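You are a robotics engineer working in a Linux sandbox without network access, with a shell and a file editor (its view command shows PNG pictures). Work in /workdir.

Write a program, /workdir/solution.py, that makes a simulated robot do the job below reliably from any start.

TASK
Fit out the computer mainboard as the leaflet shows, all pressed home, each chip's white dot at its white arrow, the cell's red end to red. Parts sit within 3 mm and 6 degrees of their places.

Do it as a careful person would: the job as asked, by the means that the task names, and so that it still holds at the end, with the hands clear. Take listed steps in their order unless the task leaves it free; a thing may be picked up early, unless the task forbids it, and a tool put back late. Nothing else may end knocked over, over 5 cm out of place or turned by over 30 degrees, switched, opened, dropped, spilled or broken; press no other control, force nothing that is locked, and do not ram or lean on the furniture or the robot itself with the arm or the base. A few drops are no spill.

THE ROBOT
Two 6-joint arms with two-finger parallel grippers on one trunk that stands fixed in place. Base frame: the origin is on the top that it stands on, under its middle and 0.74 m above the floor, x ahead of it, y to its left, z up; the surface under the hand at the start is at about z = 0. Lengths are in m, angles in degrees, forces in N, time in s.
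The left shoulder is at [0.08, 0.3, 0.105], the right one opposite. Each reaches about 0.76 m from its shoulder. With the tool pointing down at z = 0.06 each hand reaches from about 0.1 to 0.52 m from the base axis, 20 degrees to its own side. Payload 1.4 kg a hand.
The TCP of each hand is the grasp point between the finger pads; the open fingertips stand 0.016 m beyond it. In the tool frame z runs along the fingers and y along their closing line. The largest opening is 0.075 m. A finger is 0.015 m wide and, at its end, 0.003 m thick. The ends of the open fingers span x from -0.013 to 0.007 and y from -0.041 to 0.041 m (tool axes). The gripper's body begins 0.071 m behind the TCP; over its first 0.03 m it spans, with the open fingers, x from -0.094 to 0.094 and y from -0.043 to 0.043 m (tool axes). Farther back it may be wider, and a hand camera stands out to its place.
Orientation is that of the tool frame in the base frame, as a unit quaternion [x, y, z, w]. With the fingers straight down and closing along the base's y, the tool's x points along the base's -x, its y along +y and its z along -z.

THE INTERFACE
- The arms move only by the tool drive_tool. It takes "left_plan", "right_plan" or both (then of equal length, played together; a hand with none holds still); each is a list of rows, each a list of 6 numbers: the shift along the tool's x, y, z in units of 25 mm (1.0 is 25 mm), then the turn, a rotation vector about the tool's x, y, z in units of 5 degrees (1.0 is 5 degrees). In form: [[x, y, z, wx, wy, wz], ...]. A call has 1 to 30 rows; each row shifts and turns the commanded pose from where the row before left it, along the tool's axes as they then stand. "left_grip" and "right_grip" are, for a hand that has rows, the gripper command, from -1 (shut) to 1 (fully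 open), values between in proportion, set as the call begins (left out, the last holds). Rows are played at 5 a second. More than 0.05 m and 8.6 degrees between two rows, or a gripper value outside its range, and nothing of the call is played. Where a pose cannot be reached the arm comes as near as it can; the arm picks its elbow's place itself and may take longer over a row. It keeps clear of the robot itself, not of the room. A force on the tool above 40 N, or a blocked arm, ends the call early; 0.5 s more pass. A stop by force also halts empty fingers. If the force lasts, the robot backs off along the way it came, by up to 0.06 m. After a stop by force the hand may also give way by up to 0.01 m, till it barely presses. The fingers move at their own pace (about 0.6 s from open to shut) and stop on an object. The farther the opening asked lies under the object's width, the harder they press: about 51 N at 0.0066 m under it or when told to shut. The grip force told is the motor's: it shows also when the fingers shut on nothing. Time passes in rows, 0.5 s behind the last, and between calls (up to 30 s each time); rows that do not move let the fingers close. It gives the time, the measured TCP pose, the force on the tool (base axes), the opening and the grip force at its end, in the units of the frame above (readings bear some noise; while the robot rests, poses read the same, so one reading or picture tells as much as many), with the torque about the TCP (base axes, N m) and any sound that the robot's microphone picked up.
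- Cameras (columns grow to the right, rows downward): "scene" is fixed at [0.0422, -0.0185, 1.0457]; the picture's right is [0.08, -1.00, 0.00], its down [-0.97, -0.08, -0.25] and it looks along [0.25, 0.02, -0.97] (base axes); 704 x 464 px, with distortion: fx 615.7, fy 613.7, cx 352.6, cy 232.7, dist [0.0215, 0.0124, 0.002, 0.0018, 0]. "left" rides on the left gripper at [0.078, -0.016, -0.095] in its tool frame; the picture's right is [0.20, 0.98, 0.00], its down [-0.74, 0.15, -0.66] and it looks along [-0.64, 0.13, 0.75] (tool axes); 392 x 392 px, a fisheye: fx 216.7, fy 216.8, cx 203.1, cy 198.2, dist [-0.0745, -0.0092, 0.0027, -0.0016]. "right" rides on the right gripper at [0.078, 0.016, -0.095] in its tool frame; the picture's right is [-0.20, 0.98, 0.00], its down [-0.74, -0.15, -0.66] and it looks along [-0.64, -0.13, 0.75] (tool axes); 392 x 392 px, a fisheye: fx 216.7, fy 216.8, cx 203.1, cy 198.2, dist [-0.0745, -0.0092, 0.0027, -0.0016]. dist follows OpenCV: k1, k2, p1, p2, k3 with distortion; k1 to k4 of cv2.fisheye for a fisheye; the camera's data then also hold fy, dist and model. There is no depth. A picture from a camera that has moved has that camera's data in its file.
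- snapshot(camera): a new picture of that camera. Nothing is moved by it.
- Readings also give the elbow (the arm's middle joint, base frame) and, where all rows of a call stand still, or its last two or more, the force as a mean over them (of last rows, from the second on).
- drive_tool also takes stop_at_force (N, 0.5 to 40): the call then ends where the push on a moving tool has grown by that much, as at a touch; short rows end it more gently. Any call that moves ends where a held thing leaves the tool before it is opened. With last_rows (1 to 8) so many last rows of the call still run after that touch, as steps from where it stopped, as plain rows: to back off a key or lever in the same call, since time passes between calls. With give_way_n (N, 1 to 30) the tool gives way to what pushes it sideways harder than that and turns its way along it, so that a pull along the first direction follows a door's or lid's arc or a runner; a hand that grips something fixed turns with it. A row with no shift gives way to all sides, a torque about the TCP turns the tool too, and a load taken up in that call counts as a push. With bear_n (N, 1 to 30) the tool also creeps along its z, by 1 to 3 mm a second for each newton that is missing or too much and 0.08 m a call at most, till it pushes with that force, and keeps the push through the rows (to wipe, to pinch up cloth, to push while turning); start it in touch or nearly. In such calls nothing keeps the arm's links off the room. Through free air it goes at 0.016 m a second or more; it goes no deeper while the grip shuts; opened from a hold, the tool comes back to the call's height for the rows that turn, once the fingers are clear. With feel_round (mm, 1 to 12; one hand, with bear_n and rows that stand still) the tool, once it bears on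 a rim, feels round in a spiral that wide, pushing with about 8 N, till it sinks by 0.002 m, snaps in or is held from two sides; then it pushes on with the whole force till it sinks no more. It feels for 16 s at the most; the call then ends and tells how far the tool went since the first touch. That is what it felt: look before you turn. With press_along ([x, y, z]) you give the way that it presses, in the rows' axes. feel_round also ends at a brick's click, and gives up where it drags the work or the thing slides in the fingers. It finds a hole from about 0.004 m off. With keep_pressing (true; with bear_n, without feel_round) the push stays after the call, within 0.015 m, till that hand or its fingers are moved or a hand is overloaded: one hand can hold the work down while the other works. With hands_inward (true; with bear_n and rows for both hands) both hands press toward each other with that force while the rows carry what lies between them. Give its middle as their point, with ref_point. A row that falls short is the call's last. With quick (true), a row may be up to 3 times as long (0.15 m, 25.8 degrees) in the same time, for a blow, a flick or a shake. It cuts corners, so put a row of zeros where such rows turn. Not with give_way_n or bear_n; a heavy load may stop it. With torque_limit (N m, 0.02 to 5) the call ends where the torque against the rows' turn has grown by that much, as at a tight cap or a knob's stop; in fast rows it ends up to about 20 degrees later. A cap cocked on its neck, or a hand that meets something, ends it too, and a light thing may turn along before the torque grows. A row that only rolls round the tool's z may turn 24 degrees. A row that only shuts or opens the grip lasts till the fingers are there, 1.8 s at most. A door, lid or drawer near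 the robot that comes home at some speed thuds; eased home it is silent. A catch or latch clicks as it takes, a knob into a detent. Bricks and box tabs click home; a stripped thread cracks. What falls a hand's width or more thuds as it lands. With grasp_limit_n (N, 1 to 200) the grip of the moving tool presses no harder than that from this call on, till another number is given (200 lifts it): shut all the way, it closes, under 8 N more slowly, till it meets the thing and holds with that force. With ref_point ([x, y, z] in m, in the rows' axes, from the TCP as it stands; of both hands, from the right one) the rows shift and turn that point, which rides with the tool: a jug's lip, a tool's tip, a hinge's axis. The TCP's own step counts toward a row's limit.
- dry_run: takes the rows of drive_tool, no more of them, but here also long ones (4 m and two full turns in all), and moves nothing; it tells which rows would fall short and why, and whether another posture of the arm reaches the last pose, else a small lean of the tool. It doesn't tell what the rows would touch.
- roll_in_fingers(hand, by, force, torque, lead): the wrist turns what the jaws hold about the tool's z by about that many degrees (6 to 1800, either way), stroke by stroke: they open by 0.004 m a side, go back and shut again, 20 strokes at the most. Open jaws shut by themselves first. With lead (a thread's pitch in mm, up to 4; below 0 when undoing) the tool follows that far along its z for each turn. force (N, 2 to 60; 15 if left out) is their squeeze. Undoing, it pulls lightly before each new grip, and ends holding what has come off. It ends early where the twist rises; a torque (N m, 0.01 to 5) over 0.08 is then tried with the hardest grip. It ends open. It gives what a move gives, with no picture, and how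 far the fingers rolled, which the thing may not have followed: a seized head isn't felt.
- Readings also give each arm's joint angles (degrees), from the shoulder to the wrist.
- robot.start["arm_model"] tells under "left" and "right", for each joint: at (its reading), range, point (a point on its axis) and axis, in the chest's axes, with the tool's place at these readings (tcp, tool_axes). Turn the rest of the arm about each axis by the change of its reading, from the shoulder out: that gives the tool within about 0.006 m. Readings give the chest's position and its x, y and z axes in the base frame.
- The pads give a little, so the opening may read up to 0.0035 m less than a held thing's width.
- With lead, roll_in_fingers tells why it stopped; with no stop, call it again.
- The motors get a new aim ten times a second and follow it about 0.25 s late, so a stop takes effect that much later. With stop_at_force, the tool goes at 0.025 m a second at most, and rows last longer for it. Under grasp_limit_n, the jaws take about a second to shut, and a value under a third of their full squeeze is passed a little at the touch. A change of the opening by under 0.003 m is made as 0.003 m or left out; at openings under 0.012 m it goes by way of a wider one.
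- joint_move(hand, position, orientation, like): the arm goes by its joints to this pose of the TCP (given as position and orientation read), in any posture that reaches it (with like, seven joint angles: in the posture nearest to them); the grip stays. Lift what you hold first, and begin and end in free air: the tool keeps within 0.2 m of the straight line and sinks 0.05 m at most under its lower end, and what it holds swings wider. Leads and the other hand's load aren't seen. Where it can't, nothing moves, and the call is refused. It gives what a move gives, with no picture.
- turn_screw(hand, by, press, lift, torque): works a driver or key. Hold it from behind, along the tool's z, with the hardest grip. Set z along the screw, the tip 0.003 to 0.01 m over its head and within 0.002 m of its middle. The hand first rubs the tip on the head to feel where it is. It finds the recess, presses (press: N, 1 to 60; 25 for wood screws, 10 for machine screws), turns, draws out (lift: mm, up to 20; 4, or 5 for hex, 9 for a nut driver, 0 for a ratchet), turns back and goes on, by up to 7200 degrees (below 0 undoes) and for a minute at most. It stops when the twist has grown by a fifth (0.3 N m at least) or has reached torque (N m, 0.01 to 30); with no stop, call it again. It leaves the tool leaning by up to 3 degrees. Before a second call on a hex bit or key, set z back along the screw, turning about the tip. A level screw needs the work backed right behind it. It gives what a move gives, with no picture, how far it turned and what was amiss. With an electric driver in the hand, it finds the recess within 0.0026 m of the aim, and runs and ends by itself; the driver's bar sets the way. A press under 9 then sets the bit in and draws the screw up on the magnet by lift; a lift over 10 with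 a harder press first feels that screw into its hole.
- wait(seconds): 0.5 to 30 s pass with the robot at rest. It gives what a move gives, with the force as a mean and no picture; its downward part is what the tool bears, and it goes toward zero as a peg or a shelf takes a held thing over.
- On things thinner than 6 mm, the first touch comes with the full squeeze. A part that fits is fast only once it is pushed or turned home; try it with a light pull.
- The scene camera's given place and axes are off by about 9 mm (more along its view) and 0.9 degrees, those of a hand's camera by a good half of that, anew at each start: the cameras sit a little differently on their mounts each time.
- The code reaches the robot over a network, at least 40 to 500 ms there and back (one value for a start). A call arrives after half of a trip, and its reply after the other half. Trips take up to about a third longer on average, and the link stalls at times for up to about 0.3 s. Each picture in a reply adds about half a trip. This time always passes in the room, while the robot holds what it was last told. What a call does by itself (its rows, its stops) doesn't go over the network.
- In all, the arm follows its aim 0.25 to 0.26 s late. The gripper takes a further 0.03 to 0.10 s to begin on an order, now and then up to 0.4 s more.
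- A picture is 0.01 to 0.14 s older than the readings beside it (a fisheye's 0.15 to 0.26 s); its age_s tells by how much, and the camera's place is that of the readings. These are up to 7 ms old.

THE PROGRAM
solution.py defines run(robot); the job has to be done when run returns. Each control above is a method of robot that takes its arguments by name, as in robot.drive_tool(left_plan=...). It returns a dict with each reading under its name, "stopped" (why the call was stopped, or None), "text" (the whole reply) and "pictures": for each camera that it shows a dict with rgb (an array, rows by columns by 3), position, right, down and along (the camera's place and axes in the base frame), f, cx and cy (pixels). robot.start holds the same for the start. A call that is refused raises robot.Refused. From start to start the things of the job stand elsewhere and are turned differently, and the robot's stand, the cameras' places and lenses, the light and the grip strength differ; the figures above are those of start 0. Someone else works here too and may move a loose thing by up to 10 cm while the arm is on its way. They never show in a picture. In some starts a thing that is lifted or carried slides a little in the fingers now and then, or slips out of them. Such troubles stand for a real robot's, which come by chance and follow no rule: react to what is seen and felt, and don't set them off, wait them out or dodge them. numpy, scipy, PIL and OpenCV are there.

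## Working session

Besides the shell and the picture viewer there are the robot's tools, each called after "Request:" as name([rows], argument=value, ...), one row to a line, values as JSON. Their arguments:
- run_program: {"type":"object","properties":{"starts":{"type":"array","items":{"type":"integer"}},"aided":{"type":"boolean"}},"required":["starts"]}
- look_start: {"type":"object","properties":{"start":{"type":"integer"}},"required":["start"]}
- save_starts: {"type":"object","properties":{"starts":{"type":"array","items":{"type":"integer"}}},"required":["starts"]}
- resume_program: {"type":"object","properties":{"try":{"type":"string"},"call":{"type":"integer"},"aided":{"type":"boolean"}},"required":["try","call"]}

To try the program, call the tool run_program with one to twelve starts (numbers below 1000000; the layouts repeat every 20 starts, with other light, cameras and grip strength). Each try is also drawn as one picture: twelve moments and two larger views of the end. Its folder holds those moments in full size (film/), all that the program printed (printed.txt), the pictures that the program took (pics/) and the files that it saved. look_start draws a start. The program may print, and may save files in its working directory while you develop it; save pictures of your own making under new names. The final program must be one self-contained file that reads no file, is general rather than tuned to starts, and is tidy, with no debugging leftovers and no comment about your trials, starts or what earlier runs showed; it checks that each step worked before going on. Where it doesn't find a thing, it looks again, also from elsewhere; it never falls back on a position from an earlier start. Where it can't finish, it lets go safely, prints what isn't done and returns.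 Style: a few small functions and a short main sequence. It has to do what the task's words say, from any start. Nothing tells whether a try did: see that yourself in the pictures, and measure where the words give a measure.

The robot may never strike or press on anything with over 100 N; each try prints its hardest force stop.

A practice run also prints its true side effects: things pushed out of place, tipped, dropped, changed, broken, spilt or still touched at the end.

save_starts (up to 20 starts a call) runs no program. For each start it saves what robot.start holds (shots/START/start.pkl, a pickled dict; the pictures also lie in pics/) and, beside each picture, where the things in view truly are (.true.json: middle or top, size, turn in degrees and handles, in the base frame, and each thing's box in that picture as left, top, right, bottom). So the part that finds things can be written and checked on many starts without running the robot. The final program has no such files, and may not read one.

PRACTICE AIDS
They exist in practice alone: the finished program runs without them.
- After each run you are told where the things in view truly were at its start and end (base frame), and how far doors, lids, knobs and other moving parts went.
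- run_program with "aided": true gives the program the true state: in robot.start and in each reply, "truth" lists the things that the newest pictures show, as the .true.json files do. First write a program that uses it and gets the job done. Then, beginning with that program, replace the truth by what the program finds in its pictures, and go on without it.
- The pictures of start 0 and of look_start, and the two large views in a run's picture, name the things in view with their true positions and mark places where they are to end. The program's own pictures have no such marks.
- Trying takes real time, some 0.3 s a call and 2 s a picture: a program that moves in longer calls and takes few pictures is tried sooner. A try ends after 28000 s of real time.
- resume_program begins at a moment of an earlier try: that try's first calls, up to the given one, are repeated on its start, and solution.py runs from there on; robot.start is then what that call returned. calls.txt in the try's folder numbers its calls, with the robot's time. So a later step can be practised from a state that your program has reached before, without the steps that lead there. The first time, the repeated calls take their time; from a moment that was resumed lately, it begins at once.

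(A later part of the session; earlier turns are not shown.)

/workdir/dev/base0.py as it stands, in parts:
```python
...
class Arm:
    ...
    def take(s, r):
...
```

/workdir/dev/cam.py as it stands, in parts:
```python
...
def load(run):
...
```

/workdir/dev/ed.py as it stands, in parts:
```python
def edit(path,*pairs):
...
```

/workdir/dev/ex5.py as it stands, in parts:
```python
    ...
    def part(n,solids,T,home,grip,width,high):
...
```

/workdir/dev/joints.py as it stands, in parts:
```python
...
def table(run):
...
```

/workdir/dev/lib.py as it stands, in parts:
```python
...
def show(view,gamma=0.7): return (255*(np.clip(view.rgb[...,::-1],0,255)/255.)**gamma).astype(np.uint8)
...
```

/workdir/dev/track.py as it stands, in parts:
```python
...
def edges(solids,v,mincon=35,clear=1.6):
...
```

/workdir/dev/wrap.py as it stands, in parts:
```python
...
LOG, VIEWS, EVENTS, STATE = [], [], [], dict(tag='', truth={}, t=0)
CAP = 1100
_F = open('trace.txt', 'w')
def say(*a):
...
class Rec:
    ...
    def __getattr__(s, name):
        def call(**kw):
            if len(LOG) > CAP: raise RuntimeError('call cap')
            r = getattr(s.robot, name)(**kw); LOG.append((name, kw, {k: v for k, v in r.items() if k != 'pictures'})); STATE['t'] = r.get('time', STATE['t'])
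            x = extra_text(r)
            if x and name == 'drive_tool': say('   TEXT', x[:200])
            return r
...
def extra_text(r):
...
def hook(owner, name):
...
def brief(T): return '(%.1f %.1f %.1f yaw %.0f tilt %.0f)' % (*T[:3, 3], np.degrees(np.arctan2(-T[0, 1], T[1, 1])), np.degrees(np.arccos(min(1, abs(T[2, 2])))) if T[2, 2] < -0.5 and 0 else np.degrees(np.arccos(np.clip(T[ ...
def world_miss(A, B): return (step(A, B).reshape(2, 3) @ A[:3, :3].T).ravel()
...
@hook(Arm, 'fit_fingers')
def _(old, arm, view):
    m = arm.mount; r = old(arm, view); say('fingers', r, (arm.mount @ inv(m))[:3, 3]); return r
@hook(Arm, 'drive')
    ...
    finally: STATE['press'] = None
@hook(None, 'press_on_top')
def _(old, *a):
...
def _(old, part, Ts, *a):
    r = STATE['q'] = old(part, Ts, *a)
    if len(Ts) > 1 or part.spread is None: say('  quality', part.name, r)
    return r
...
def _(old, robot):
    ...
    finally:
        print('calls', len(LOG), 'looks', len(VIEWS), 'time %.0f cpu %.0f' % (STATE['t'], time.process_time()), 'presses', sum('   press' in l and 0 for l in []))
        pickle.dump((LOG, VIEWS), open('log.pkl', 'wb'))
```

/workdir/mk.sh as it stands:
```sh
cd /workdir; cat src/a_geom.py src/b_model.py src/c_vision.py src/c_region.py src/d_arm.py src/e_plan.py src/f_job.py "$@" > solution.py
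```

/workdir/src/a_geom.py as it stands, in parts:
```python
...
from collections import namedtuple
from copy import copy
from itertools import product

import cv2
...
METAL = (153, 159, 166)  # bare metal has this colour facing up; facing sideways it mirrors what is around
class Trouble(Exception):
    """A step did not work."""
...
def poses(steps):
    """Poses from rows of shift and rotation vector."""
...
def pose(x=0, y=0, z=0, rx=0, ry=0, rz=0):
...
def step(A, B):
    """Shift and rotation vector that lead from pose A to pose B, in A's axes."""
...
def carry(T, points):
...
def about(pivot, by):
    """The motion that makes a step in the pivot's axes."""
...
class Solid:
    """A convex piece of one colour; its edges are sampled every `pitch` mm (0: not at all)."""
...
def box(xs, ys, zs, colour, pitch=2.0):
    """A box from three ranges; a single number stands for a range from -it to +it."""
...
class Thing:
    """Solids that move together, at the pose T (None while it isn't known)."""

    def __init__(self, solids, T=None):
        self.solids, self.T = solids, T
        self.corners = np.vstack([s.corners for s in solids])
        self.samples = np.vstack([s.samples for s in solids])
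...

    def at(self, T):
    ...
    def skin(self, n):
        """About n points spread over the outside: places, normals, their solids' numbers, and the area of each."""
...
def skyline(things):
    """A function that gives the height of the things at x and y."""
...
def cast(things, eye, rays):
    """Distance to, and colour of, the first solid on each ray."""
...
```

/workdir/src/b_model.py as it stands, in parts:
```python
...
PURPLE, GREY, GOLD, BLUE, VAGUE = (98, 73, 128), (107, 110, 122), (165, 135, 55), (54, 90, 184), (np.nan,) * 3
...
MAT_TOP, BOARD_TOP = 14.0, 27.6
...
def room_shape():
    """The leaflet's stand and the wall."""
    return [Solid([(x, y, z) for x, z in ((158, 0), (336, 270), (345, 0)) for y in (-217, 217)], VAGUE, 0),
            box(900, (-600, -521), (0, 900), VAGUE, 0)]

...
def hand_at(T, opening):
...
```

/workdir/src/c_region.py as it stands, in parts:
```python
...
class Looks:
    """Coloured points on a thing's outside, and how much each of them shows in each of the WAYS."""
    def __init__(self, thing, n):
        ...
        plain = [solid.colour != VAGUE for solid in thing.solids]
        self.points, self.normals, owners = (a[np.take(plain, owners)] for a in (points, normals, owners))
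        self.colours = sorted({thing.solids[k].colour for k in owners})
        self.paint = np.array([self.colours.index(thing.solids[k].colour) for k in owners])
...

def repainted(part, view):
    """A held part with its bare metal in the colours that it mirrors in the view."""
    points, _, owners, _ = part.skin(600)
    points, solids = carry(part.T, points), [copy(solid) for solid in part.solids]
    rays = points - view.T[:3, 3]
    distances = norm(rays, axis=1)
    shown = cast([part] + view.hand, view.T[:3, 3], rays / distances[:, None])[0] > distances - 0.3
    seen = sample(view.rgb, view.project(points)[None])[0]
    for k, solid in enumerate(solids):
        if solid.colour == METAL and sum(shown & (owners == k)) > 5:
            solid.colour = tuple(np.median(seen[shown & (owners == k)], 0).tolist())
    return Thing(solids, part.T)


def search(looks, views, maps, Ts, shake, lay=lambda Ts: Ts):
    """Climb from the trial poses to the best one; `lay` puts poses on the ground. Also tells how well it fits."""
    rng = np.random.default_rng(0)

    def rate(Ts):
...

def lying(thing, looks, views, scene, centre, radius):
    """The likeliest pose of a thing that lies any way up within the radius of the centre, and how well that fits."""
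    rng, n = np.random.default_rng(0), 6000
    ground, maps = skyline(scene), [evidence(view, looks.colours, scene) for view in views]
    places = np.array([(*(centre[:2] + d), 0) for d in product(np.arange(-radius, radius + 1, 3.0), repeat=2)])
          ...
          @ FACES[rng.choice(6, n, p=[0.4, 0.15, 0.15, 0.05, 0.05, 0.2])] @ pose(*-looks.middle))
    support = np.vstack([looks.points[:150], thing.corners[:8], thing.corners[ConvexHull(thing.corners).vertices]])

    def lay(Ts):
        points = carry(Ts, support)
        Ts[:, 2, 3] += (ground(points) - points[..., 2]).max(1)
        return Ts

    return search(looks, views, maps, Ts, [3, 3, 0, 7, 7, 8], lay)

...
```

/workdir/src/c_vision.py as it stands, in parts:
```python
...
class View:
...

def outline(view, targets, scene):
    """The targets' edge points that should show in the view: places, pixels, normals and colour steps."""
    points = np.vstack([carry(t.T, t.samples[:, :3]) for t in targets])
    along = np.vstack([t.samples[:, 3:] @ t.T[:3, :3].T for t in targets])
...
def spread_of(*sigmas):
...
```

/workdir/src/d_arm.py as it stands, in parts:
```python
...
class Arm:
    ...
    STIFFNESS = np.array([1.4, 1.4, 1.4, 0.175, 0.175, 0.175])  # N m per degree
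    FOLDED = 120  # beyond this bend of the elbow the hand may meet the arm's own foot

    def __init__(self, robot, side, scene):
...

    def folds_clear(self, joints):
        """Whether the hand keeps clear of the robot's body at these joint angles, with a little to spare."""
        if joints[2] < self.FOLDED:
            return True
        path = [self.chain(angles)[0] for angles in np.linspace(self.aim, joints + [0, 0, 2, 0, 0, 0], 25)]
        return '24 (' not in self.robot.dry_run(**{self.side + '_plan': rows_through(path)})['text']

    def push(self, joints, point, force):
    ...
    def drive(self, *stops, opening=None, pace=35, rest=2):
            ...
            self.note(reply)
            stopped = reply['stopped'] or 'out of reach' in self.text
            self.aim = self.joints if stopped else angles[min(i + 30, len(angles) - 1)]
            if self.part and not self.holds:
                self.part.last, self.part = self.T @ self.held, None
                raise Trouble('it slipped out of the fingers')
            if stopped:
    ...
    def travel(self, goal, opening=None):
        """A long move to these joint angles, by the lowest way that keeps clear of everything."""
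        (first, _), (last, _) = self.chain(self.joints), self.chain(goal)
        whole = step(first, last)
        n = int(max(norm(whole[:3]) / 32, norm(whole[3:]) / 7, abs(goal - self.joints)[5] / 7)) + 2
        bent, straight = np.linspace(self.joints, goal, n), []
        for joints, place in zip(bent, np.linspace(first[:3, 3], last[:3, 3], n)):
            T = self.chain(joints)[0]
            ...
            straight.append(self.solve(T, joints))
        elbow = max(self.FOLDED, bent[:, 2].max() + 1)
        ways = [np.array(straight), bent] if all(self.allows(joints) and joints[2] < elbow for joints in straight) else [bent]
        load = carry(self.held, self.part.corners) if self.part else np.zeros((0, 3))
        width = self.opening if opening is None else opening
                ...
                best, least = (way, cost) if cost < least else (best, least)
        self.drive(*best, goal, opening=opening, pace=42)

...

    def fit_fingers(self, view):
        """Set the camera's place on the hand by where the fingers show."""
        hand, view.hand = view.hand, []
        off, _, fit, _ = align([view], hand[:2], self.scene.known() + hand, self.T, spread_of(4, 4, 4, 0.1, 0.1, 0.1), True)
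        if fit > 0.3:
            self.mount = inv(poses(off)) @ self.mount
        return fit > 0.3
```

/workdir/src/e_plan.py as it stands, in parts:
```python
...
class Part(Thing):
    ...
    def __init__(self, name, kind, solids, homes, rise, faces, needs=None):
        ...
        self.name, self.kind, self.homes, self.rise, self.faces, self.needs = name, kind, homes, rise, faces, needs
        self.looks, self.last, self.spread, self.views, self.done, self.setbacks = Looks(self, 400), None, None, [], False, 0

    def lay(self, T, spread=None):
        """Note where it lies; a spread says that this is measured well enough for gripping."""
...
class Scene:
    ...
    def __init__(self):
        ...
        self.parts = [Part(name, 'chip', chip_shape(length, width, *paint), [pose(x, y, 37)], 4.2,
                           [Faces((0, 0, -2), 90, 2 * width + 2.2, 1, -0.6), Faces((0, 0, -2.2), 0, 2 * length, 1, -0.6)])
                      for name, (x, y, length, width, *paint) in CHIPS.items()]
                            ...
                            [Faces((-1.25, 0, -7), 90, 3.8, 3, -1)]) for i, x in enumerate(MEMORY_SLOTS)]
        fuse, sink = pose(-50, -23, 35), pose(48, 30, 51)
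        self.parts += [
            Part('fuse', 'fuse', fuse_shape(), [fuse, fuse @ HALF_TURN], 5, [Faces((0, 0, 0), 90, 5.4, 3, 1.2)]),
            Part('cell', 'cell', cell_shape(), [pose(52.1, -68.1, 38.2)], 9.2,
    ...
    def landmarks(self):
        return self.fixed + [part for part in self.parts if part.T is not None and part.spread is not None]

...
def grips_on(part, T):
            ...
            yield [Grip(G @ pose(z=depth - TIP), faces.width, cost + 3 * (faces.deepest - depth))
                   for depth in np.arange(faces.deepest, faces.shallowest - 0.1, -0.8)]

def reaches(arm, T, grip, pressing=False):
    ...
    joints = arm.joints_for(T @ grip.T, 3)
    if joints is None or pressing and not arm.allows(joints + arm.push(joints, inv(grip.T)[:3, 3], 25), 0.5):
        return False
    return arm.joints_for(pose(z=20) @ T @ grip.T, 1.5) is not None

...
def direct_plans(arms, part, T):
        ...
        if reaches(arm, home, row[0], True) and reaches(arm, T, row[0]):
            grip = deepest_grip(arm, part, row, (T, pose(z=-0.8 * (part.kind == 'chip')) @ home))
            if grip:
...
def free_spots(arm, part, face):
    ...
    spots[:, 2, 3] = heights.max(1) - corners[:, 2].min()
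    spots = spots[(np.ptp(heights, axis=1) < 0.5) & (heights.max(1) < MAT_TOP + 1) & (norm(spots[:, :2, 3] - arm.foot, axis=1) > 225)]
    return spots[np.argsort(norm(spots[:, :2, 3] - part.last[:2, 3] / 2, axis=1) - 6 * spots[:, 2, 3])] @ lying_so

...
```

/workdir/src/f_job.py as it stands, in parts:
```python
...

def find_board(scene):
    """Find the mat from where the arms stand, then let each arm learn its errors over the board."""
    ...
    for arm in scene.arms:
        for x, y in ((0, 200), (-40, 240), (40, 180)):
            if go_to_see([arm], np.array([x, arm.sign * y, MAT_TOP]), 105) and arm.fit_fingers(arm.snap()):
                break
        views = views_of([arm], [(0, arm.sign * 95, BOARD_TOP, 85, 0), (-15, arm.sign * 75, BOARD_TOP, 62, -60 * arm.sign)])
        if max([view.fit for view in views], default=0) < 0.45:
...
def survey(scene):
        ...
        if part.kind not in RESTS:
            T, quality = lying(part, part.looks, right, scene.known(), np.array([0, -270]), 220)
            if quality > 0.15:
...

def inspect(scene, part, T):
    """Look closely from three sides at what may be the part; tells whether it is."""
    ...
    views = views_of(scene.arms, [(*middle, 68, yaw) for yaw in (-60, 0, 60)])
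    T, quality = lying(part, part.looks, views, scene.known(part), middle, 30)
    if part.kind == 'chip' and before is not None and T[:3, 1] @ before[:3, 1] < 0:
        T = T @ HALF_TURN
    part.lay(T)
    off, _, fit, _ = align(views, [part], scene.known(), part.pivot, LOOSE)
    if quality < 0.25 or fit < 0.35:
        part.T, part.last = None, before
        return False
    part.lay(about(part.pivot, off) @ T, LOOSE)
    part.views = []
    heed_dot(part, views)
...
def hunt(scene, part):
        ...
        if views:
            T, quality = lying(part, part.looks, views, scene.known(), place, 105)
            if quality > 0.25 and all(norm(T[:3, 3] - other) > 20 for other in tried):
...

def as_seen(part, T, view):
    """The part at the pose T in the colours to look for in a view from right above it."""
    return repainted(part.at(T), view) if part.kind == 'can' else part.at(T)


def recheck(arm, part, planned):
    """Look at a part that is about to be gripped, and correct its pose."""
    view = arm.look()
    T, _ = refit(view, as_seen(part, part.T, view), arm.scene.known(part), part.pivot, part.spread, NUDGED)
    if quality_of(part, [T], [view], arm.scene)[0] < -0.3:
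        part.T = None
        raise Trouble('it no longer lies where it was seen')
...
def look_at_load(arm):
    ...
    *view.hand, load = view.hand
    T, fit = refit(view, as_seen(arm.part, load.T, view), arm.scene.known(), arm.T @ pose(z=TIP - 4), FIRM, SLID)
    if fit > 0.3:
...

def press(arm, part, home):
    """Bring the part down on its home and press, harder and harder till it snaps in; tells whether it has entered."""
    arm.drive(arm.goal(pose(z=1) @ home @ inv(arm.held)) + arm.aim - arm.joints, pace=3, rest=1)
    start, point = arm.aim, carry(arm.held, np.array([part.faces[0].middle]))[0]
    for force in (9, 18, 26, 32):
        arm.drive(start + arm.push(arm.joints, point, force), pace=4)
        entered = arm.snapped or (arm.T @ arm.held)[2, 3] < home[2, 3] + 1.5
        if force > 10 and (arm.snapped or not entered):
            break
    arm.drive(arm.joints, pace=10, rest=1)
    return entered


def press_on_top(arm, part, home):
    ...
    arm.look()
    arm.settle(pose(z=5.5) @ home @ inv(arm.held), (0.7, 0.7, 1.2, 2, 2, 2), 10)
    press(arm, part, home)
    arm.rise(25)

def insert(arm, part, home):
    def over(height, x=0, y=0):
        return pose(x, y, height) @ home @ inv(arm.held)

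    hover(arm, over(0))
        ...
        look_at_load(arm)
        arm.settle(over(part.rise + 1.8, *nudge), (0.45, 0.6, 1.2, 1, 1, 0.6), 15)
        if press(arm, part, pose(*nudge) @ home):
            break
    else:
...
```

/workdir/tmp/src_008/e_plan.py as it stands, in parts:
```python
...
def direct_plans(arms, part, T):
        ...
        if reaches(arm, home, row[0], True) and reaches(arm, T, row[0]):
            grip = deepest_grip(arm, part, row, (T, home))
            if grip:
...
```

View /workdir/tmp/m.png

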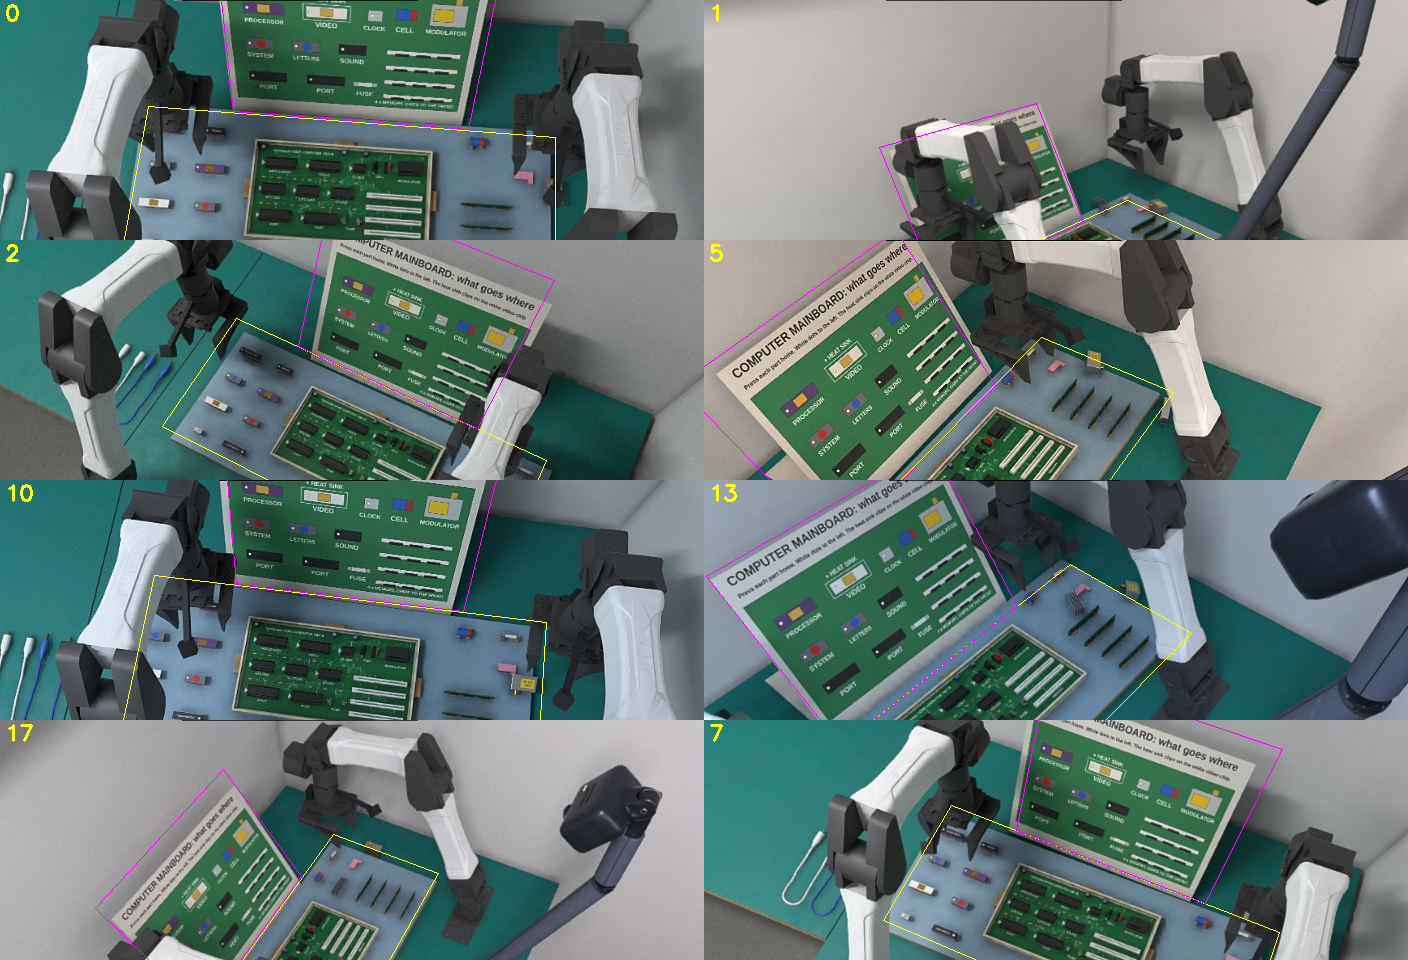

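```bash
cd /workdir && python - <<'E'
import pickle,glob,collections
for f in sorted(glob.glob('runs/012*/log.pkl')):
    L,V=pickle.load(open(f,'rb')); d=[l[2] for l in L if l[0]=='dry_run']
    print(f,len(L),len(d))
    seen=set()
    for r in d:
        k=(r['text'][:25],r['text'].count('('))
        if k not in seen and len(seen)<3: seen.add(k); print('   ',list(r.keys()),r['text'][:420].replace('\n',' | '))
E
python dev/pstat.py 012 | cut -c1-150 | awk 'NR<=70'
```

```text
runs/012_start0/log.pkl 1101 296
    ['stopped', 'text', 'every row is in reach', 'truth'] every row is in reach
runs/012_start1/log.pkl 1101 310
    ['stopped', 'text', 'every row is in reach', 'truth'] every row is in reach
    ['stopped', 'text', 'left hand would fall short', 'truth'] left hand would fall short: row 24 (row 24: the arm would meet the robot's body; short by 0.004 m and 0.0 degrees; no clear posture reaches the last pose from here; it does with the tool turned by [-15.0, 0.0, 1.0] degrees about the base axes)
runs/012_start12/log.pkl 1073 68
    ['stopped', 'text', 'every row is in reach', 'truth'] every row is in reach
    ['stopped', 'text', 'left hand would fall short', 'truth'] left hand would fall short: row 7, 8, 9, 10, 11, 12, 13, 14, 15, 16, 17, 18, 19, 20, 21, 22, 23, 24 (row 7: the arm would meet the other arm; short by 0.008 m and 5.0 degrees; another posture of the arm reaches the last pose)
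runs/012_start13/log.pkl 574 60
    ['stopped', 'text', 'every row is in reach', 'truth'] every row is in reach
runs/012_start2/log.pkl 1101 46
    ['stopped', 'text', 'every row is in reach', 'truth'] every row is in reach
    ['stopped', 'text', 'left hand would fall short', 'truth'] left hand would fall short: row 23, 24 (row 23: the arm would meet the robot's body; short by 0.003 m and 1.0 degrees; no clear posture reaches the last pose from here; it does with the tool turned by [-12.0, 8.0, 4.0] degrees about the base axes)
runs/012_start3/log.pkl 979 47
    ['stopped', 'text', 'every row is in reach', 'truth'] every row is in reach
runs/012_start5/log.pkl 1101 112
    ['stopped', 'text', 'every row is in reach', 'truth'] every row is in reach
    ['stopped', 'text', 'right hand would fall short', 'truth'] right hand would fall short: row 6, 7, 8, 9, 10, 11, 12, 13, 14, 15, 16, 17, 18, 19, 20, 21 (row 6: the arm would meet the robot's body; short by 0.002 m and 3.0 degrees; no clear posture reaches the last pose from here; it does with the tool turned by [24.0, 7.0, 16.0] degrees about the base axes)
runs/012_start7/log.pkl 1101 247
    ['stopped', 'text', 'every row is in reach', 'truth'] every row is in reach
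cell 4 of 8 ok: first x [-0.1  0.   0.4  0.5  0.5] y [-0.3 -0.3 -0.2  0.3  0.5] | end z [-1.2 -1.1 -0.8  0.2  0.6] | snap step [1. 1. 1. 1. 1.]
     2_start0 827 first [0.26, -0.11, 3.79] 9N [0.19, -0.11, 0.49] end [-0.1, 0.44, 1.19] steps 4
     _start12 583 first [-11.78, -7.04, 5.65] 9N [-13.42, -11.21, -7.35] end [-14.84, -9.25, -5.46] steps 4
     2_start2 787 first [0.15, 0.37, 4.79] 9N [1.0, 0.1, -1.01] end [0.13, -0.56, -0.09] steps 4
     2_start5 767 first [0.54, -0.34, 4.67] 9N [1.3, -0.41, -0.39] end [0.26, 0.04, 0.46] steps 4
chip 46 of 55 ok: first x [-1.4 -0.5  0.   0.4  1. ] y [-1.5 -0.7 -0.3  0.2  0.6] | end z [-1.  -0.7 -0.1  0.5  0.8] | snap step [2. 2. 3. 3. 6.]
     2_start0 318 first [1.55, -0.76, 3.92] 9N [0.95, 0.66, 2.25] end [1.46, -0.77, 3.23] steps 4
     2_start1 98 first [0.94, -2.01, 3.77] 9N [0.65, -2.53, 2.07] end [1.03, -2.16, 2.46] steps 4
     _start12 155 first [1.79, -0.61, 3.65] 9N [1.39, -0.67, 2.9] end [1.8, -0.68, 3.77] steps 2
     _start12 301 first [1.32, -0.13, 4.2] 9N [1.43, 1.09, 3.39] end [1.81, 0.26, 3.82] steps 2
     _start12 318 first [2.41, -0.92, 4.25] 9N [2.2, 0.2, 3.21] end [2.49, -0.55, 3.9] steps 2
     2_start2 263 first [-0.32, -1.35, 4.79] 9N [-0.63, -2.32, 2.66] end [-2.23, 0.58, 4.15] steps 2
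     2_start2 378 first [2.52, -0.32, 5.3] 9N [3.0, -0.74, 1.11] end [2.22, -0.55, 1.9] steps 4
     2_start3 290 first [1.24, -0.85, 4.76] 9N [0.63, -0.95, 3.45] end [1.03, -0.22, 4.29] steps 2
     2_start5 113 first [-5.44, 4.36, 3.21] 9N [-6.77, 4.1, 1.12] end [-2.95, 2.16, 0.11] steps 4
clock 5 of 6 ok: first x [-0.2 -0.1  0.2  0.6  0.9] y [-1.6 -1.2 -0.   0.2  0.2] | end z [-0.5 -0.5 -0.2  0.3  0.5] | snap step [2. 2. 2. 2. 2.]
     2_start5 224 first [2.33, -0.17, 3.84] 9N [1.85, -1.47, 1.91] end [2.54, -0.68, 2.5] steps 4
fuse 6 of 7 ok: first x [-0.3 -0.2  0.5  1.2  1.4] y [-0.  -0.   0.2  0.6  0.6] | end z [2.6 2.7 2.9 3.6 3.6] | snap step [1. 1. 1. 2. 2.]
     2_start1 698 first [0.26, -0.34, 3.05] 9N [-0.73, 0.12, 1.51] end [-0.25, 0.18, 2.67] steps 2
heat 4 of 5 ok: first x [-0.6 -0.4 -0.   0.7  1. ] y [-0.8 -0.8 -0.4 -0.   0. ] | end z [-1.8 -1.3  0.2  0.9  1. ] | snap step [2.  2.3 3.  3.  3. ]
     2_start1 804 first [-1.05, -1.94, 1.96] 9N [-1.78, -2.03, 0.02] end [-0.13, 11.15, 88.74] steps 4
memory 13 of 13 ok: first x [-0.6 -0.4 -0.   0.3  0.3] y [-0.5  0.2  0.4  0.6  0.7] | end z [-1.5 -0.7  0.2  0.5  0.9] | snap step [2. 2. 2. 2. 3.]
modulator 6 of 9 ok: first x [-0.4 -0.3  0.2  0.5  0.8] y [-0.2 -0.1  0.   0.3  0.3] | end z [-1.  -0.5  0.2  0.6  0.8] | snap step [2.  2.  2.5 3.5 4
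     2_start0 961 first [1.07, 0.37, 6.17] 9N [1.24, 0.09, 4.78] end [0.02, 0.2, 6.07] steps 2
     _start12 808 first [0.98, -0.96, 2.28] 9N [0.61, 0.27, 0.1] end [0.69, 0.34, 1.7] steps 4
     _start12 1056 first [0.08, 0.07, 3.57] 9N [0.06, 0.17, 1.78] end [0.07, 0.33, 3.08] steps 4
```

```bash
cd /workdir && cp -r src tmp/src_012 && python - <<'E'
exec(open('dev/ed.py').read())
edit('src/a_geom.py',
("from copy import copy\n","from copy import copy\nfrom functools import lru_cache\n"),
('''    """Solids that move together, at the pose T (None while it isn't known)."""

''','''    """Solids that move together, at the pose T (None while it isn't known)."""

    shiny = False

'''))
edit('src/b_model.py',
('''    """The leaflet's stand and the wall."""
    return [Solid([(x, y, z) for x, z in ((158, 0), (336, 270), (345, 0)) for y in (-217, 217)], VAGUE, 0),
            box(900, (-600, -521), (0, 900), VAGUE, 0)]''',
'''    """The leaflet's stand, the wall, and what lies beyond the table."""
    return [Solid([(x, y, z) for x, z in ((158, 0), (336, 270), (345, 0)) for y in (-232, 232)], VAGUE, 0),
            box(900, (-600, -521), (0, 900), VAGUE, 0), box((300, 900), 900, (0, 1), VAGUE, 0)]'''))
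edit('src/c_region.py',
('''def repainted(part, view):
    """A held part with its bare metal in the colours that it mirrors in the view."""
    points, _, owners, _ = part.skin(600)
    points, solids = carry(part.T, points), [copy(solid) for solid in part.solids]
    rays = points - view.T[:3, 3]
    distances = norm(rays, axis=1)
    shown = cast([part] + view.hand, view.T[:3, 3], rays / distances[:, None])[0] > distances - 0.3
    seen = sample(view.rgb, view.project(points)[None])[0]
    for k, solid in enumerate(solids):
        if solid.colour == METAL and sum(shown & (owners == k)) > 5:
            solid.colour = tuple(np.median(seen[shown & (owners == k)], 0).tolist())
    return Thing(solids, part.T)


''',''),
('''        self.points, self.normals, owners = (a[np.take(plain, owners)] for a in (points, normals, owners))
''','''        self.points, self.normals, self.owners = (a[np.take(plain, owners)] for a in (points, normals, owners))
        owners = self.owners
'''),
('''def search(looks, views, maps, Ts, shake, lay=lambda Ts: Ts):''',
'''def grounded(thing, Ts, ground):
    """The thing's poses, each raised or lowered till it touches the ground."""
    points = carry(Ts, np.vstack([thing.looks.points[:150], thing.corners[:8], thing.corners[ConvexHull(thing.corners).vertices]]))
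    lifts = (ground(points) - points[..., 2]).max(-1)
    return poses(lifts[..., None] * np.eye(6)[2]) @ Ts


def search(looks, views, maps, Ts, shake, lay=lambda Ts: Ts):'''),
('''def lying(thing, looks, views, scene, centre, radius):''','''def lying(thing, views, scene, centre, radius):'''),
('''    rng, n = np.random.default_rng(0), 6000
''','''    rng, n, looks = np.random.default_rng(0), 6000, thing.looks
'''),
('''    support = np.vstack([looks.points[:150], thing.corners[:8], thing.corners[ConvexHull(thing.corners).vertices]])

    def lay(Ts):
        points = carry(Ts, support)
        Ts[:, 2, 3] += (ground(points) - points[..., 2]).max(1)
        return Ts

    return search(looks, views, maps, Ts, [3, 3, 0, 7, 7, 8], lay)''',
'''    return search(looks, views, maps, Ts, [3, 3, 0, 7, 7, 8], lambda Ts: grounded(thing, Ts, ground))'''))
edit('src/c_vision.py',
('''def outline(view, targets, scene):
    """The targets' edge points that should show in the view: places, pixels, normals and colour steps."""
''','''def repainted(part, view):
    """A shiny part with its bare metal in the colours that it mirrors in the view."""
    points, owners, solids = carry(part.T, part.looks.points), part.looks.owners, [copy(solid) for solid in part.solids]
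    rays = points - view.T[:3, 3]
    distances = norm(rays, axis=1)
    shown = cast([part] + view.hand, view.T[:3, 3], rays / distances[:, None])[0] > distances - 0.3
    seen = sample(view.rgb, view.project(points)[None])[0]
    for k, solid in enumerate(solids):
        if solid.colour == METAL and sum(shown & (owners == k)) > 4:
            solid.colour = tuple(np.median(seen[shown & (owners == k)], 0).tolist())
    return Thing(solids, part.T)


def outline(view, targets, scene):
    """The targets' edge points that should show in the view: places, pixels, normals and colour steps."""
    as_seen = {target: repainted(target, view) for target in targets if target.shiny}
    targets, scene = ([as_seen.get(thing, thing) for thing in things] for things in (targets, scene))
'''))
edit('src/d_arm.py',
('''    FOLDED = 120  # beyond this bend of the elbow the hand may meet the arm's own foot
''','''    STRETCHED, FOLDED = 47, 118  # bends of the elbow: below, the arm is too sluggish; above, the hand may meet its foot
'''),
('''    def folds_clear(self, joints):
        """Whether the hand keeps clear of the robot's body at these joint angles, with a little to spare."""
        if joints[2] < self.FOLDED:
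            return True
        path = [self.chain(angles)[0] for angles in np.linspace(self.aim, joints + [0, 0, 2, 0, 0, 0], 25)]
        return '24 (' not in self.robot.dry_run(**{self.side + '_plan': rows_through(path)})['text']
''','''    def unfolded(self, joints):
        """A posture above the given one in which the hand is well clear of the arm's foot."""
        joints = joints + max(joints[2] - self.FOLDED, 0) * np.array([0, 0, -1, 1, 0, 0])
        return np.clip(joints, *(self.limits + [0.5, -0.5]).T)

    def folds_clear(self, joints):
        """Whether the hand keeps clear of the robot's body at these joint angles, with a little to spare."""
        return joints[2] < self.FOLDED or self.dry_run(*(joints + [0, 0, 2, 0, 0, 0]).round())

    @lru_cache(None)
    def dry_run(self, *joints):
        stops = [self.aim, self.unfolded(self.aim), self.unfolded(np.array(joints)), joints]
        path = np.vstack([np.linspace(a, b, n) for a, b, n in zip(stops, stops[1:], (5, 16, 9))])
        return 'body' not in self.robot.dry_run(**{self.side + '_plan': rows_through([self.chain(a)[0] for a in path])})['text']
'''),
('''            stopped = reply['stopped'] or 'out of reach' in self.text
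            self.aim = self.joints if stopped else angles[min(i + 30, len(angles) - 1)]
''','''            stopped = reply['stopped'] or 'out of reach' in self.text
            self.aim = angles[min(i + 30, len(angles) - 1)]
            if stopped or abs(self.aim - self.joints).max() > 6 + norm(reply[self.side + '_ft_force']) / 2:
                self.aim = self.joints
'''),
('''        (first, _), (last, _) = self.chain(self.joints), self.chain(goal)
        whole = step(first, last)
        n = int(max(norm(whole[:3]) / 32, norm(whole[3:]) / 7, abs(goal - self.joints)[5] / 7)) + 2
        bent, straight = np.linspace(self.joints, goal, n), []
''','''        start, end = self.unfolded(self.joints), self.unfolded(goal)
        (first, _), (last, _) = self.chain(start), self.chain(end)
        whole = step(first, last)
        n = int(max(norm(whole[:3]) / 32, norm(whole[3:]) / 7, abs(end - start)[5] / 7)) + 2
        bent, straight = np.linspace(start, end, n), []
'''),
('''        elbow = max(self.FOLDED, bent[:, 2].max() + 1)
        ways = [np.array(straight), bent] if all(self.allows(joints) and joints[2] < elbow for joints in straight) else [bent]
''','''        ways = [np.array(straight), bent] if all(self.allows(j) and j[2] < self.FOLDED + 1 for j in straight) else [bent]
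'''),
('''        self.drive(*best, goal, opening=opening, pace=42)''','''        self.drive(*best, end, goal, opening=opening, pace=42)'''),
('''    def fit_fingers(self, view):
        """Set the camera's place on the hand by where the fingers show."""
        hand, view.hand = view.hand, []
        off, _, fit, _ = align([view], hand[:2], self.scene.known() + hand, self.T, spread_of(4, 4, 4, 0.1, 0.1, 0.1), True)
        if fit > 0.3:
            self.mount = inv(poses(off)) @ self.mount
        return fit > 0.3
''','''    def fit_fingers(self, views, needed):
        """Set the camera's place on the hand by where the open fingers show in the mean of the views, if they fit that well."""
        view, hand, pivot = copy(views[0]), hand_at(pose(), 75), pose(z=10)
        view.rgb, view.T, view.hand = np.mean([other.rgb ** 2.2 for other in views], 0) ** (1 / 2.2), self.mount, []
        pivot[:3, :3], blur = self.mount[:3, :3], Thing([box(900, 900, (200, 209), (130, 150, 160), 0)], pose())
        off, _, fit, _ = align([view], hand[:2], [blur] + hand, pivot, spread_of(4, 4, 8, 0.1, 0.1, 0.1), True)
        if fit > needed:
            self.mount = inv(about(pivot, off)) @ self.mount
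        return fit > needed
'''))
edit('src/e_plan.py',
('''        self.looks, self.last, self.spread, self.views, self.done, self.setbacks = Looks(self, 400), None, None, [], False, 0
''','''        self.looks, self.last, self.spread, self.views, self.done, self.setbacks = Looks(self, 400), None, None, [], False, 0
        self.shiny = solids[0].colour == METAL and kind != 'sink'
'''),
('''2 * width + 2.2, 1, -0.6), Faces((0, 0, -2.2), 0, 2 * length, 1, -0.6)])''','''2 * width + 2.2, 2.2, -0.6), Faces((0, 0, -2.2), 0, 2 * length, 2, -0.6)])'''),
('''pose(-50, -23, 35)''','''pose(-50, -23, 37.8)'''),
('''[fuse, fuse @ HALF_TURN], 5,''','''[fuse, fuse @ HALF_TURN], 3.5,'''),
('''if part.T is not None and part.spread is not None]''','''if part.T is not None and part.spread is not None and not part.shiny]'''),
('''faces.shallowest - 0.1, -0.8)]''','''faces.shallowest - 0.1, -0.4)]'''),
('''    if joints is None or pressing and not arm.allows(joints + arm.push(joints, inv(grip.T)[:3, 3], 25), 0.5):
        return False
''','''    if joints is None or joints[2] < arm.STRETCHED:
        return False
    if pressing and not arm.allows(joints + arm.push(joints, inv(grip.T)[:3, 3], 25), 0.5):
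        return False
'''),
('''(T, pose(z=-0.8 * (part.kind == 'chip')) @ home))''','''(T, home))'''),
('''    spots = spots[(np.ptp(heights, axis=1) < 0.5) & (heights.max(1) < MAT_TOP + 1) & (norm(spots[:, :2, 3] - arm.foot, axis=1) > 225)]
''','''    from_feet = np.min([norm(spots[:, :2, 3] - other.foot, axis=1) for other in arm.scene.arms], 0)
    spots = spots[(np.ptp(heights, axis=1) < 0.5) & (heights.max(1) < MAT_TOP + 1) & (from_feet > 225)]
'''))
edit('src/f_job.py',
('''def find_board(scene):''','''def shows_there(quality, fit):
    """Whether a part shows by its colours or, if these are faint, by its edges."""
    return quality > -0.3 or quality > -0.7 and fit > 0.4


def find_fingers(arm):
    """Take pictures of the open fingers over changing ground till their outline stands out."""
    views = [arm.snap()]
    for x, y in ((0, 250), (-50, 270), (40, 265), (-60, 200), (50, 200), (0, 330), (0, 150)):
        if go_to_see([arm], np.array([x, arm.sign * y, MAT_TOP]), 105):
            views.append(arm.snap())
            if len(views) > 3 and arm.fit_fingers(views, 1.1 - 0.1 * len(views)):
                return
    raise Trouble('the fingers are not recognised')


def find_board(scene):'''),
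('''        for x, y in ((0, 200), (-40, 240), (40, 180)):
            if go_to_see([arm], np.array([x, arm.sign * y, MAT_TOP]), 105) and arm.fit_fingers(arm.snap()):
                break
''','''        find_fingers(arm)
'''),
('''lying(part, part.looks, right,''','''lying(part, right,'''),
('''lying(part, part.looks, views, scene.known(), place''','''lying(part, views, scene.known(), place'''),
('''def inspect(scene, part, T):''','''def measured(scene, part, T, views):
    """A guess at a part's pose, fitted to the edges in the views: how well colours and edges fit, and the pose."""
    part.lay(T)
    off, _, fit, count = align(views, [part], scene.known(), part.pivot, LOOSE)
    T = about(part.pivot, off) @ part.T
    resting = grounded(part, T, skyline(scene.known(part)))
    return quality_of(part, [T], views, scene)[0], fit * min(count / 60, 1), resting if abs(resting - T).max() < 2.5 else T


def inspect(scene, part, T):'''),
('''    T, quality = lying(part, part.looks, views, scene.known(part), middle, 30)
    if part.kind == 'chip' and before is not None and T[:3, 1] @ before[:3, 1] < 0:
        T = T @ HALF_TURN
    part.lay(T)
    off, _, fit, _ = align(views, [part], scene.known(), part.pivot, LOOSE)
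    if quality < 0.25 or fit < 0.35:
        part.T, part.last = None, before
        return False
    part.lay(about(part.pivot, off) @ T, LOOSE)
''','''    guesses = T, lying(part, views, scene.known(part), middle, 30)[0]
    quality, fit, T = max((measured(scene, part, guess, views) for guess in guesses), key=lambda found: sum(found[:2]))
    if not (quality > 0.2 and fit > 0.35 or quality > -0.3 and fit > 0.5):
        part.T, part.last = None, before
        return False
    flipped = part.kind == 'chip' and before is not None and T[:3, 1] @ before[:3, 1] < 0
    part.lay(T @ HALF_TURN if flipped else T, ON_REST)
'''),
('''def as_seen(part, T, view):
    """The part at the pose T in the colours to look for in a view from right above it."""
    return repainted(part.at(T), view) if part.kind == 'can' else part.at(T)


''',''),
('''    T, _ = refit(view, as_seen(part, part.T, view), arm.scene.known(part), part.pivot, part.spread, NUDGED)
    if quality_of(part, [T], [view], arm.scene)[0] < -0.3:
''','''    T, fit = refit(view, part, arm.scene.known(part), part.pivot, part.spread, NUDGED)
    if not shows_there(quality_of(part, [T], [view], arm.scene)[0], fit):
'''),
('''refit(view, as_seen(arm.part, load.T, view), arm''','''refit(view, load, arm'''),
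('''def press(arm, part, home):
    """Bring the part down on its home and press, harder and harder till it snaps in; tells whether it has entered."""
    arm.drive(arm.goal(pose(z=1) @ home @ inv(arm.held)) + arm.aim - arm.joints, pace=3, rest=1)
    start, point = arm.aim, carry(arm.held, np.array([part.faces[0].middle]))[0]
    for force in (9, 18, 26, 32):
        arm.drive(start + arm.push(arm.joints, point, force), pace=4)
        entered = arm.snapped or (arm.T @ arm.held)[2, 3] < home[2, 3] + 1.5
        if force > 10 and (arm.snapped or not entered):
            break
    arm.drive(arm.joints, pace=10, rest=1)
    return entered
''','''def offset(arm, home):
    return (arm.T @ arm.held - home)[:3, 3]


def set_on(arm, home, height, slack=1.0):
    """Lower the load from that height toward its home; tells whether it has kept straight over it."""
    for _ in range(4):
        arm.settle(pose(z=height) @ home @ inv(arm.held), slack * np.array([0.45, 0.6, 1.2, 1, 1, 0.6]), 12)
        arm.drive(arm.goal(pose(z=1) @ home @ inv(arm.held)) + arm.aim - arm.joints, pace=3, rest=1)
        if arm.snapped or (abs(offset(arm, home)[:2]) < slack * np.array([0.9, 1.3])).all():
            return True
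    return False


def press(arm, part, home):
    """Press straight down, harder and harder while the part sinks and till it snaps in; tells whether it has entered."""
    start, point = arm.aim, carry(arm.held, np.array([part.faces[0].middle]))[0]
    for force in (9, 18, 26, 32):
        arm.drive(start + arm.push(arm.joints, point, force), pace=4)
        if force > 10 and (arm.snapped or offset(arm, home)[2] > 1.8):
            break
    arm.drive(arm.joints, pace=10, rest=1)
    if arm.part and not arm.snapped:
        look_at_load(arm)
    return arm.snapped or abs(offset(arm, home)).max() < max(2.6, part.rise - 1.8)
'''),
('''    arm.settle(pose(z=5.5) @ home @ inv(arm.held), (0.7, 0.7, 1.2, 2, 2, 2), 10)
    press(arm, part, home)
''','''    if set_on(arm, home, 5, 1.6):
        press(arm, part, home)
'''),
('''    def over(height, x=0, y=0):
        return pose(x, y, height) @ home @ inv(arm.held)
''','''    def over(height):
        return pose(z=height) @ home @ inv(arm.held)
'''),
('''        arm.settle(over(part.rise + 1.8, *nudge), (0.45, 0.6, 1.2, 1, 1, 0.6), 15)
        if press(arm, part, pose(*nudge) @ home):
''','''        if set_on(arm, pose(*nudge) @ home, part.rise + 0.3) and press(arm, part, pose(*nudge) @ home):
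'''))
edit('dev/wrap.py',
('''def _(old, arm, view):
    m = arm.mount; r = old(arm, view); say('fingers', r, (arm.mount @ inv(m))[:3, 3]); return r''',
'''def _(old, arm, *a):
    m = arm.mount; r = old(arm, *a); say('fingers', r, (arm.mount @ inv(m))[:3, 3], STATE['al'][-1]); return r'''),
('''@hook(None, 'press_on_top')''','''@hook(None, 'set_on')
def _(old, arm, home, *a):
    n = len(LOG); r = old(arm, home, *a); say('  set_on', r, 'n=%d' % (len(LOG) - n), world_miss(home, arm.T @ arm.held)); return r
@hook(None, 'measured')
def _(old, scene, part, T, views):
    r = old(scene, part, T, views); say('  measured q %.2f' % r[0], STATE['al'][-1], brief(r[2] @ pose(*part.middle))); return r
@hook(None, 'press_on_top')'''),
("if len(LOG) > CAP:","if len(LOG) - STATE.get('dry', 0) > CAP:"),
("            x = extra_text(r)\n","            x = extra_text(r); STATE['dry'] = STATE.get('dry', 0) + (name == 'dry_run')\n"),
("CAP = 1100","CAP = 1500"),
("    if len(Ts) > 1 or part.spread is None: say","    if len(Ts) > 1 or (part.spread is None and len(a[0]) == 1): say"),
(", 'presses', sum('   press' in l and 0 for l in []))",", 'dry', STATE.get('dry', 0))"))
E
cat dev/tplan.py; sed -n 1,80p dev/fake.py | cut -c1-200
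```

```text
exec(open('/workdir/dev/lib.py').read()); _load('e_plan')
class R: pass
def loose_pose(scene,part,st):
    n={'can':'modulator can','sink':'heat sink'}[part.kind]
    t=[t for t in truth(st) if t['name']==n][0]; c=np.array(t['centre'])*1000-kit_of(st)
    ground=skyline(scene.known(part)); best=None; sup=np.vstack([part.looks.points,part.corners])
    for a in range(0,360,10):
        T=pose(c[0],c[1],0,rz=t['yaw']+90)@poses([0,0,0,t['tilt']*np.cos(np.radians(a)),t['tilt']*np.sin(np.radians(a)),0])@pose(*-part.middle)
        if t['tilt']>80 and a%180!=90: continue
        P=carry(T,sup); T[2,3]+=(ground(P)-P[:,2]).max(); z=carry(T,part.middle[None])[0,2]
        if best is None or abs(z-c[2])<best[0]: best=(abs(z-c[2]),T)
    return best[1]
scene=Scene()
for st in map(int,sys.argv[1:]):
    r=R(); r.start=pickle.load(open('/workdir/shots/%d/start.pkl'%st,'rb')); arms=[Arm(r,s,scene) for s in('left','right')]
    r.dry_run=lambda **k:{'text':''}
    for a in arms: a.stand=pose(*-kit_of(st))
    for p in scene.parts: p.T=None
    for k,rests in RESTS.items():
        for p,T in zip([p for p in scene.parts if p.kind==k],rests): p.lay(T@HALF_TURN if p.name=='left port chip' else T)
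    for p in scene.parts[-2:]: p.lay(loose_pose(scene,p,st))
    out=[]
    for p in scene.parts:
        s=p.name[:4]+p.name[-1]+':'
        for k in range(5):
            t=time.time()
            try: arm,g,T=plan(arms,p)
            except Trouble as e: s+='FAIL(%.0fs)'%(time.time()-t); break
            H=T@g.T; yaw=np.degrees(np.arctan2(-H[0,1],H[1,1])); home=any(T is h for h in p.homes)
            s+='%s%.0f/%.0f y%.0f w%.0f tip%.1f'%(arm.side[0],slant(p.T@g.T),slant(H),yaw,g.width,(g.T@[0,0,TIP,1])[2])+('' if home else ' ->(%.0f %.0f t%.0f) '%(T[0,3],T[1,3],np.degrees(np.arccos(np.clip(T[2,2],-1,1)))))+('[%.0fs]'%(time.time()-t) if time.time()-t>2 else '')
            if not home:
                F=min(FACES,key=lambda F:-F[2,:3]@T[2,:3]); v=np.cross(F[2,:3],T[2,:3]); T=T@about(pose(*p.middle),np.r_[0,0,0,np.degrees(v)])
            p.lay(T)
            if home: break
        out.append(s)
    print(st,' | '.join(out))
# a crude stand-in: flat-colour pictures, ideal grips, snaps when near home
import sys,os,pickle,json
st=int(sys.argv[1]); TROUBLE=sys.argv[2:]; sys.argv=sys.argv[:1]
exec(open('/workdir/dev/tplan.py').read())
os.makedirs('/workdir/tmp/fake%d'%st,exist_ok=True); os.chdir('/workdir/tmp/fake%d'%st)
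sys.path.insert(0,'/workdir'); import solution as S
rng=np.random.default_rng(st)
class Fake:
    class Refused(Exception): pass
    def __init__(s):
        s.start=pickle.load(open('/workdir/shots/%d/start.pkl'%st,'rb')); s.r=dict(s.start); s.pics=dict(s.start['pictures']); s.t=0
        s.arms={k:Arm(s,k,scene) for k in ('left','right')}; s.cmd={}
        for k,a in s.arms.items(): a.stand=pose(*-kit_of(st)); a.errors[:6]=rng.normal(size=6)*[.7,.5,.5,1,1,1]; a.errors[18]=0; s.cmd[k]=a.chain(a.joints)[0]; a.mount=pose(*rng.normal(size=3)*2)@a.mo
        for k,rests in RESTS.items():
            for p,T in zip([p for p in scene.parts if p.kind==k],rests): p.lay(T@HALF_TURN if p.name=='left port chip' else T)
        for p in scene.parts[-2:]: p.lay(loose_pose(scene,p,st))
    def drop(s,p,T):
        F=min(FACES,key=lambda F:-F[2,:3]@T[2,:3]); T=T@about(pose(*p.middle),np.r_[0,0,0,np.degrees(np.cross(F[2,:3],T[2,:3]))])
        P=carry(T,np.vstack([p.looks.points,p.corners])); T[2,3]+=(skyline(scene.known(p))(P)-P[:,2]).max(); p.lay(T)
    def drive_tool(s,**kw):
        text=''
        for k,a in s.arms.items():
            if k+'_plan' not in kw: continue
            assert 1<=len(kw[k+'_plan'])<=30
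            if k+'_grip' in kw:
                want=37.5*(kw[k+'_grip']+1); tip=(a.T@[0,0,TIP-2,1])[:3]
                if want<1 and not a.part:
                    a.opening=0
                    for p in scene.parts:
                        for f in p.faces:
                            if p.T is not None and norm(carry(p.T,np.array([f.middle]))[0]-tip)<7 and abs(p.T[:3,0 if f.yaw else 1]@a.T[:3,1])>.95: a.part,a.held,a.opening,p.T=p,inv(a.T)@p.T,f.width-1
                elif want>1:
                    if a.part and want>a.opening:
                        p,a.part=a.part,None
                        if p.done: p.lay(p.seat)
                        else: s.drop(p,a.T@a.held)
                    if not a.part: a.opening=want
            for row in kw[k+'_plan']:
                assert norm(row[:3])<=2 and norm(row[3:])<=1.72,row
                s.cmd[k]=s.cmd[k]@poses(np.array(row)*[25,25,25,5,5,5]); q=a.solve(s.cmd[k],a.joints); s.t+=.2
                if not a.allows(q): print('FAKE out of reach',q); continue
                old=a.joints; a.joints=q
                if a.part:
                    for h in [h for p in scene.parts if p.name[-9:]==a.part.name[-9:] or p.kind==a.part.kind=='memory' for h in p.homes]:
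                        if norm((a.T@a.held)[:2,3]-h[:2,3])<25 and (a.T@a.held)[2,3]<h[2,3]:
                            a.joints=old; e=step(h,a.T@a.held)
                            if not a.part.done and abs(e[:2]).max()<2 and abs(e[5])<5: a.part.done,a.part.seat,text=True,h,'heard: snap'
                            break
                if a.joints is q:
                    room=hand_room(a.T[None],a.opening+1,a.surroundings())[0]
                    if room<-1.5: print('FAKE collision',len(S.LOG),k,a.T[:3,3],room)
            if a.part and 'slip' in TROUBLE and not a.part.done and len(kw[k+'_plan'])>8 and a.T[2,3]>70 and a.part.kind!='memory' and rng.random()<.15:
                print('FAKE slip',a.part.name); p,a.part,a.opening=a.part,None,0; s.drop(p,pose(*rng.normal(size=2)*15)@a.T@a.held@pose(rz=rng.normal()*30))
            if 'move' in TROUBLE and len(kw[k+'_plan'])>8 and rng.random()<.05:
                p=rng.choice([p for p in scene.parts if p.T is not None and not p.done and p.kind!='memory'] or [None])
                if p: print('FAKE move',p.name); s.drop(p,pose(*rng.uniform(-40,40,2))@p.T@pose(rz=rng.normal()*30))
            T=a.chain(a.joints)[0]; s.r[k+'_position']=T[:3,3]/1000; s.r[k+'_orientation']=Rotation.from_matrix(T[:3,:3]).as_quat(); s.r[k+'_joint angles']=np.insert(a.joints,2,0); s.r[k+'_opening']=a
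        s.t+=.5
        return dict(s.r,stopped=None,text=text,time=s.t)
    def dry_run(s,**k): return {'text':''}
    def snapshot(s,camera):
        a=s.arms[camera]; v=a.put(View(s.pics[camera])); g=np.dstack(np.meshgrid(np.arange(392.),np.arange(392.)))
        things=scene.known()+v.hand; im=0
        for d in ((-.25,-.25),(.25,.25)):
            c=cast(things,v.T[:3,3],v.rays(g+d).reshape(-1,3))[1]; im=im+np.nan_to_num(c,nan=110).reshape(392,392,3)/2
        im=cv2.GaussianBlur(im,(0,0),.6)+rng.normal(size=im.shape)*2
        return dict(s.r,text='',time=s.t,pictures={camera:dict(s.pics[camera],rgb=np.clip(im,0,255).astype(np.uint8))})
S.run(Fake()); print('FAKE not home:',[p.name for p in scene.parts if not p.done])
```

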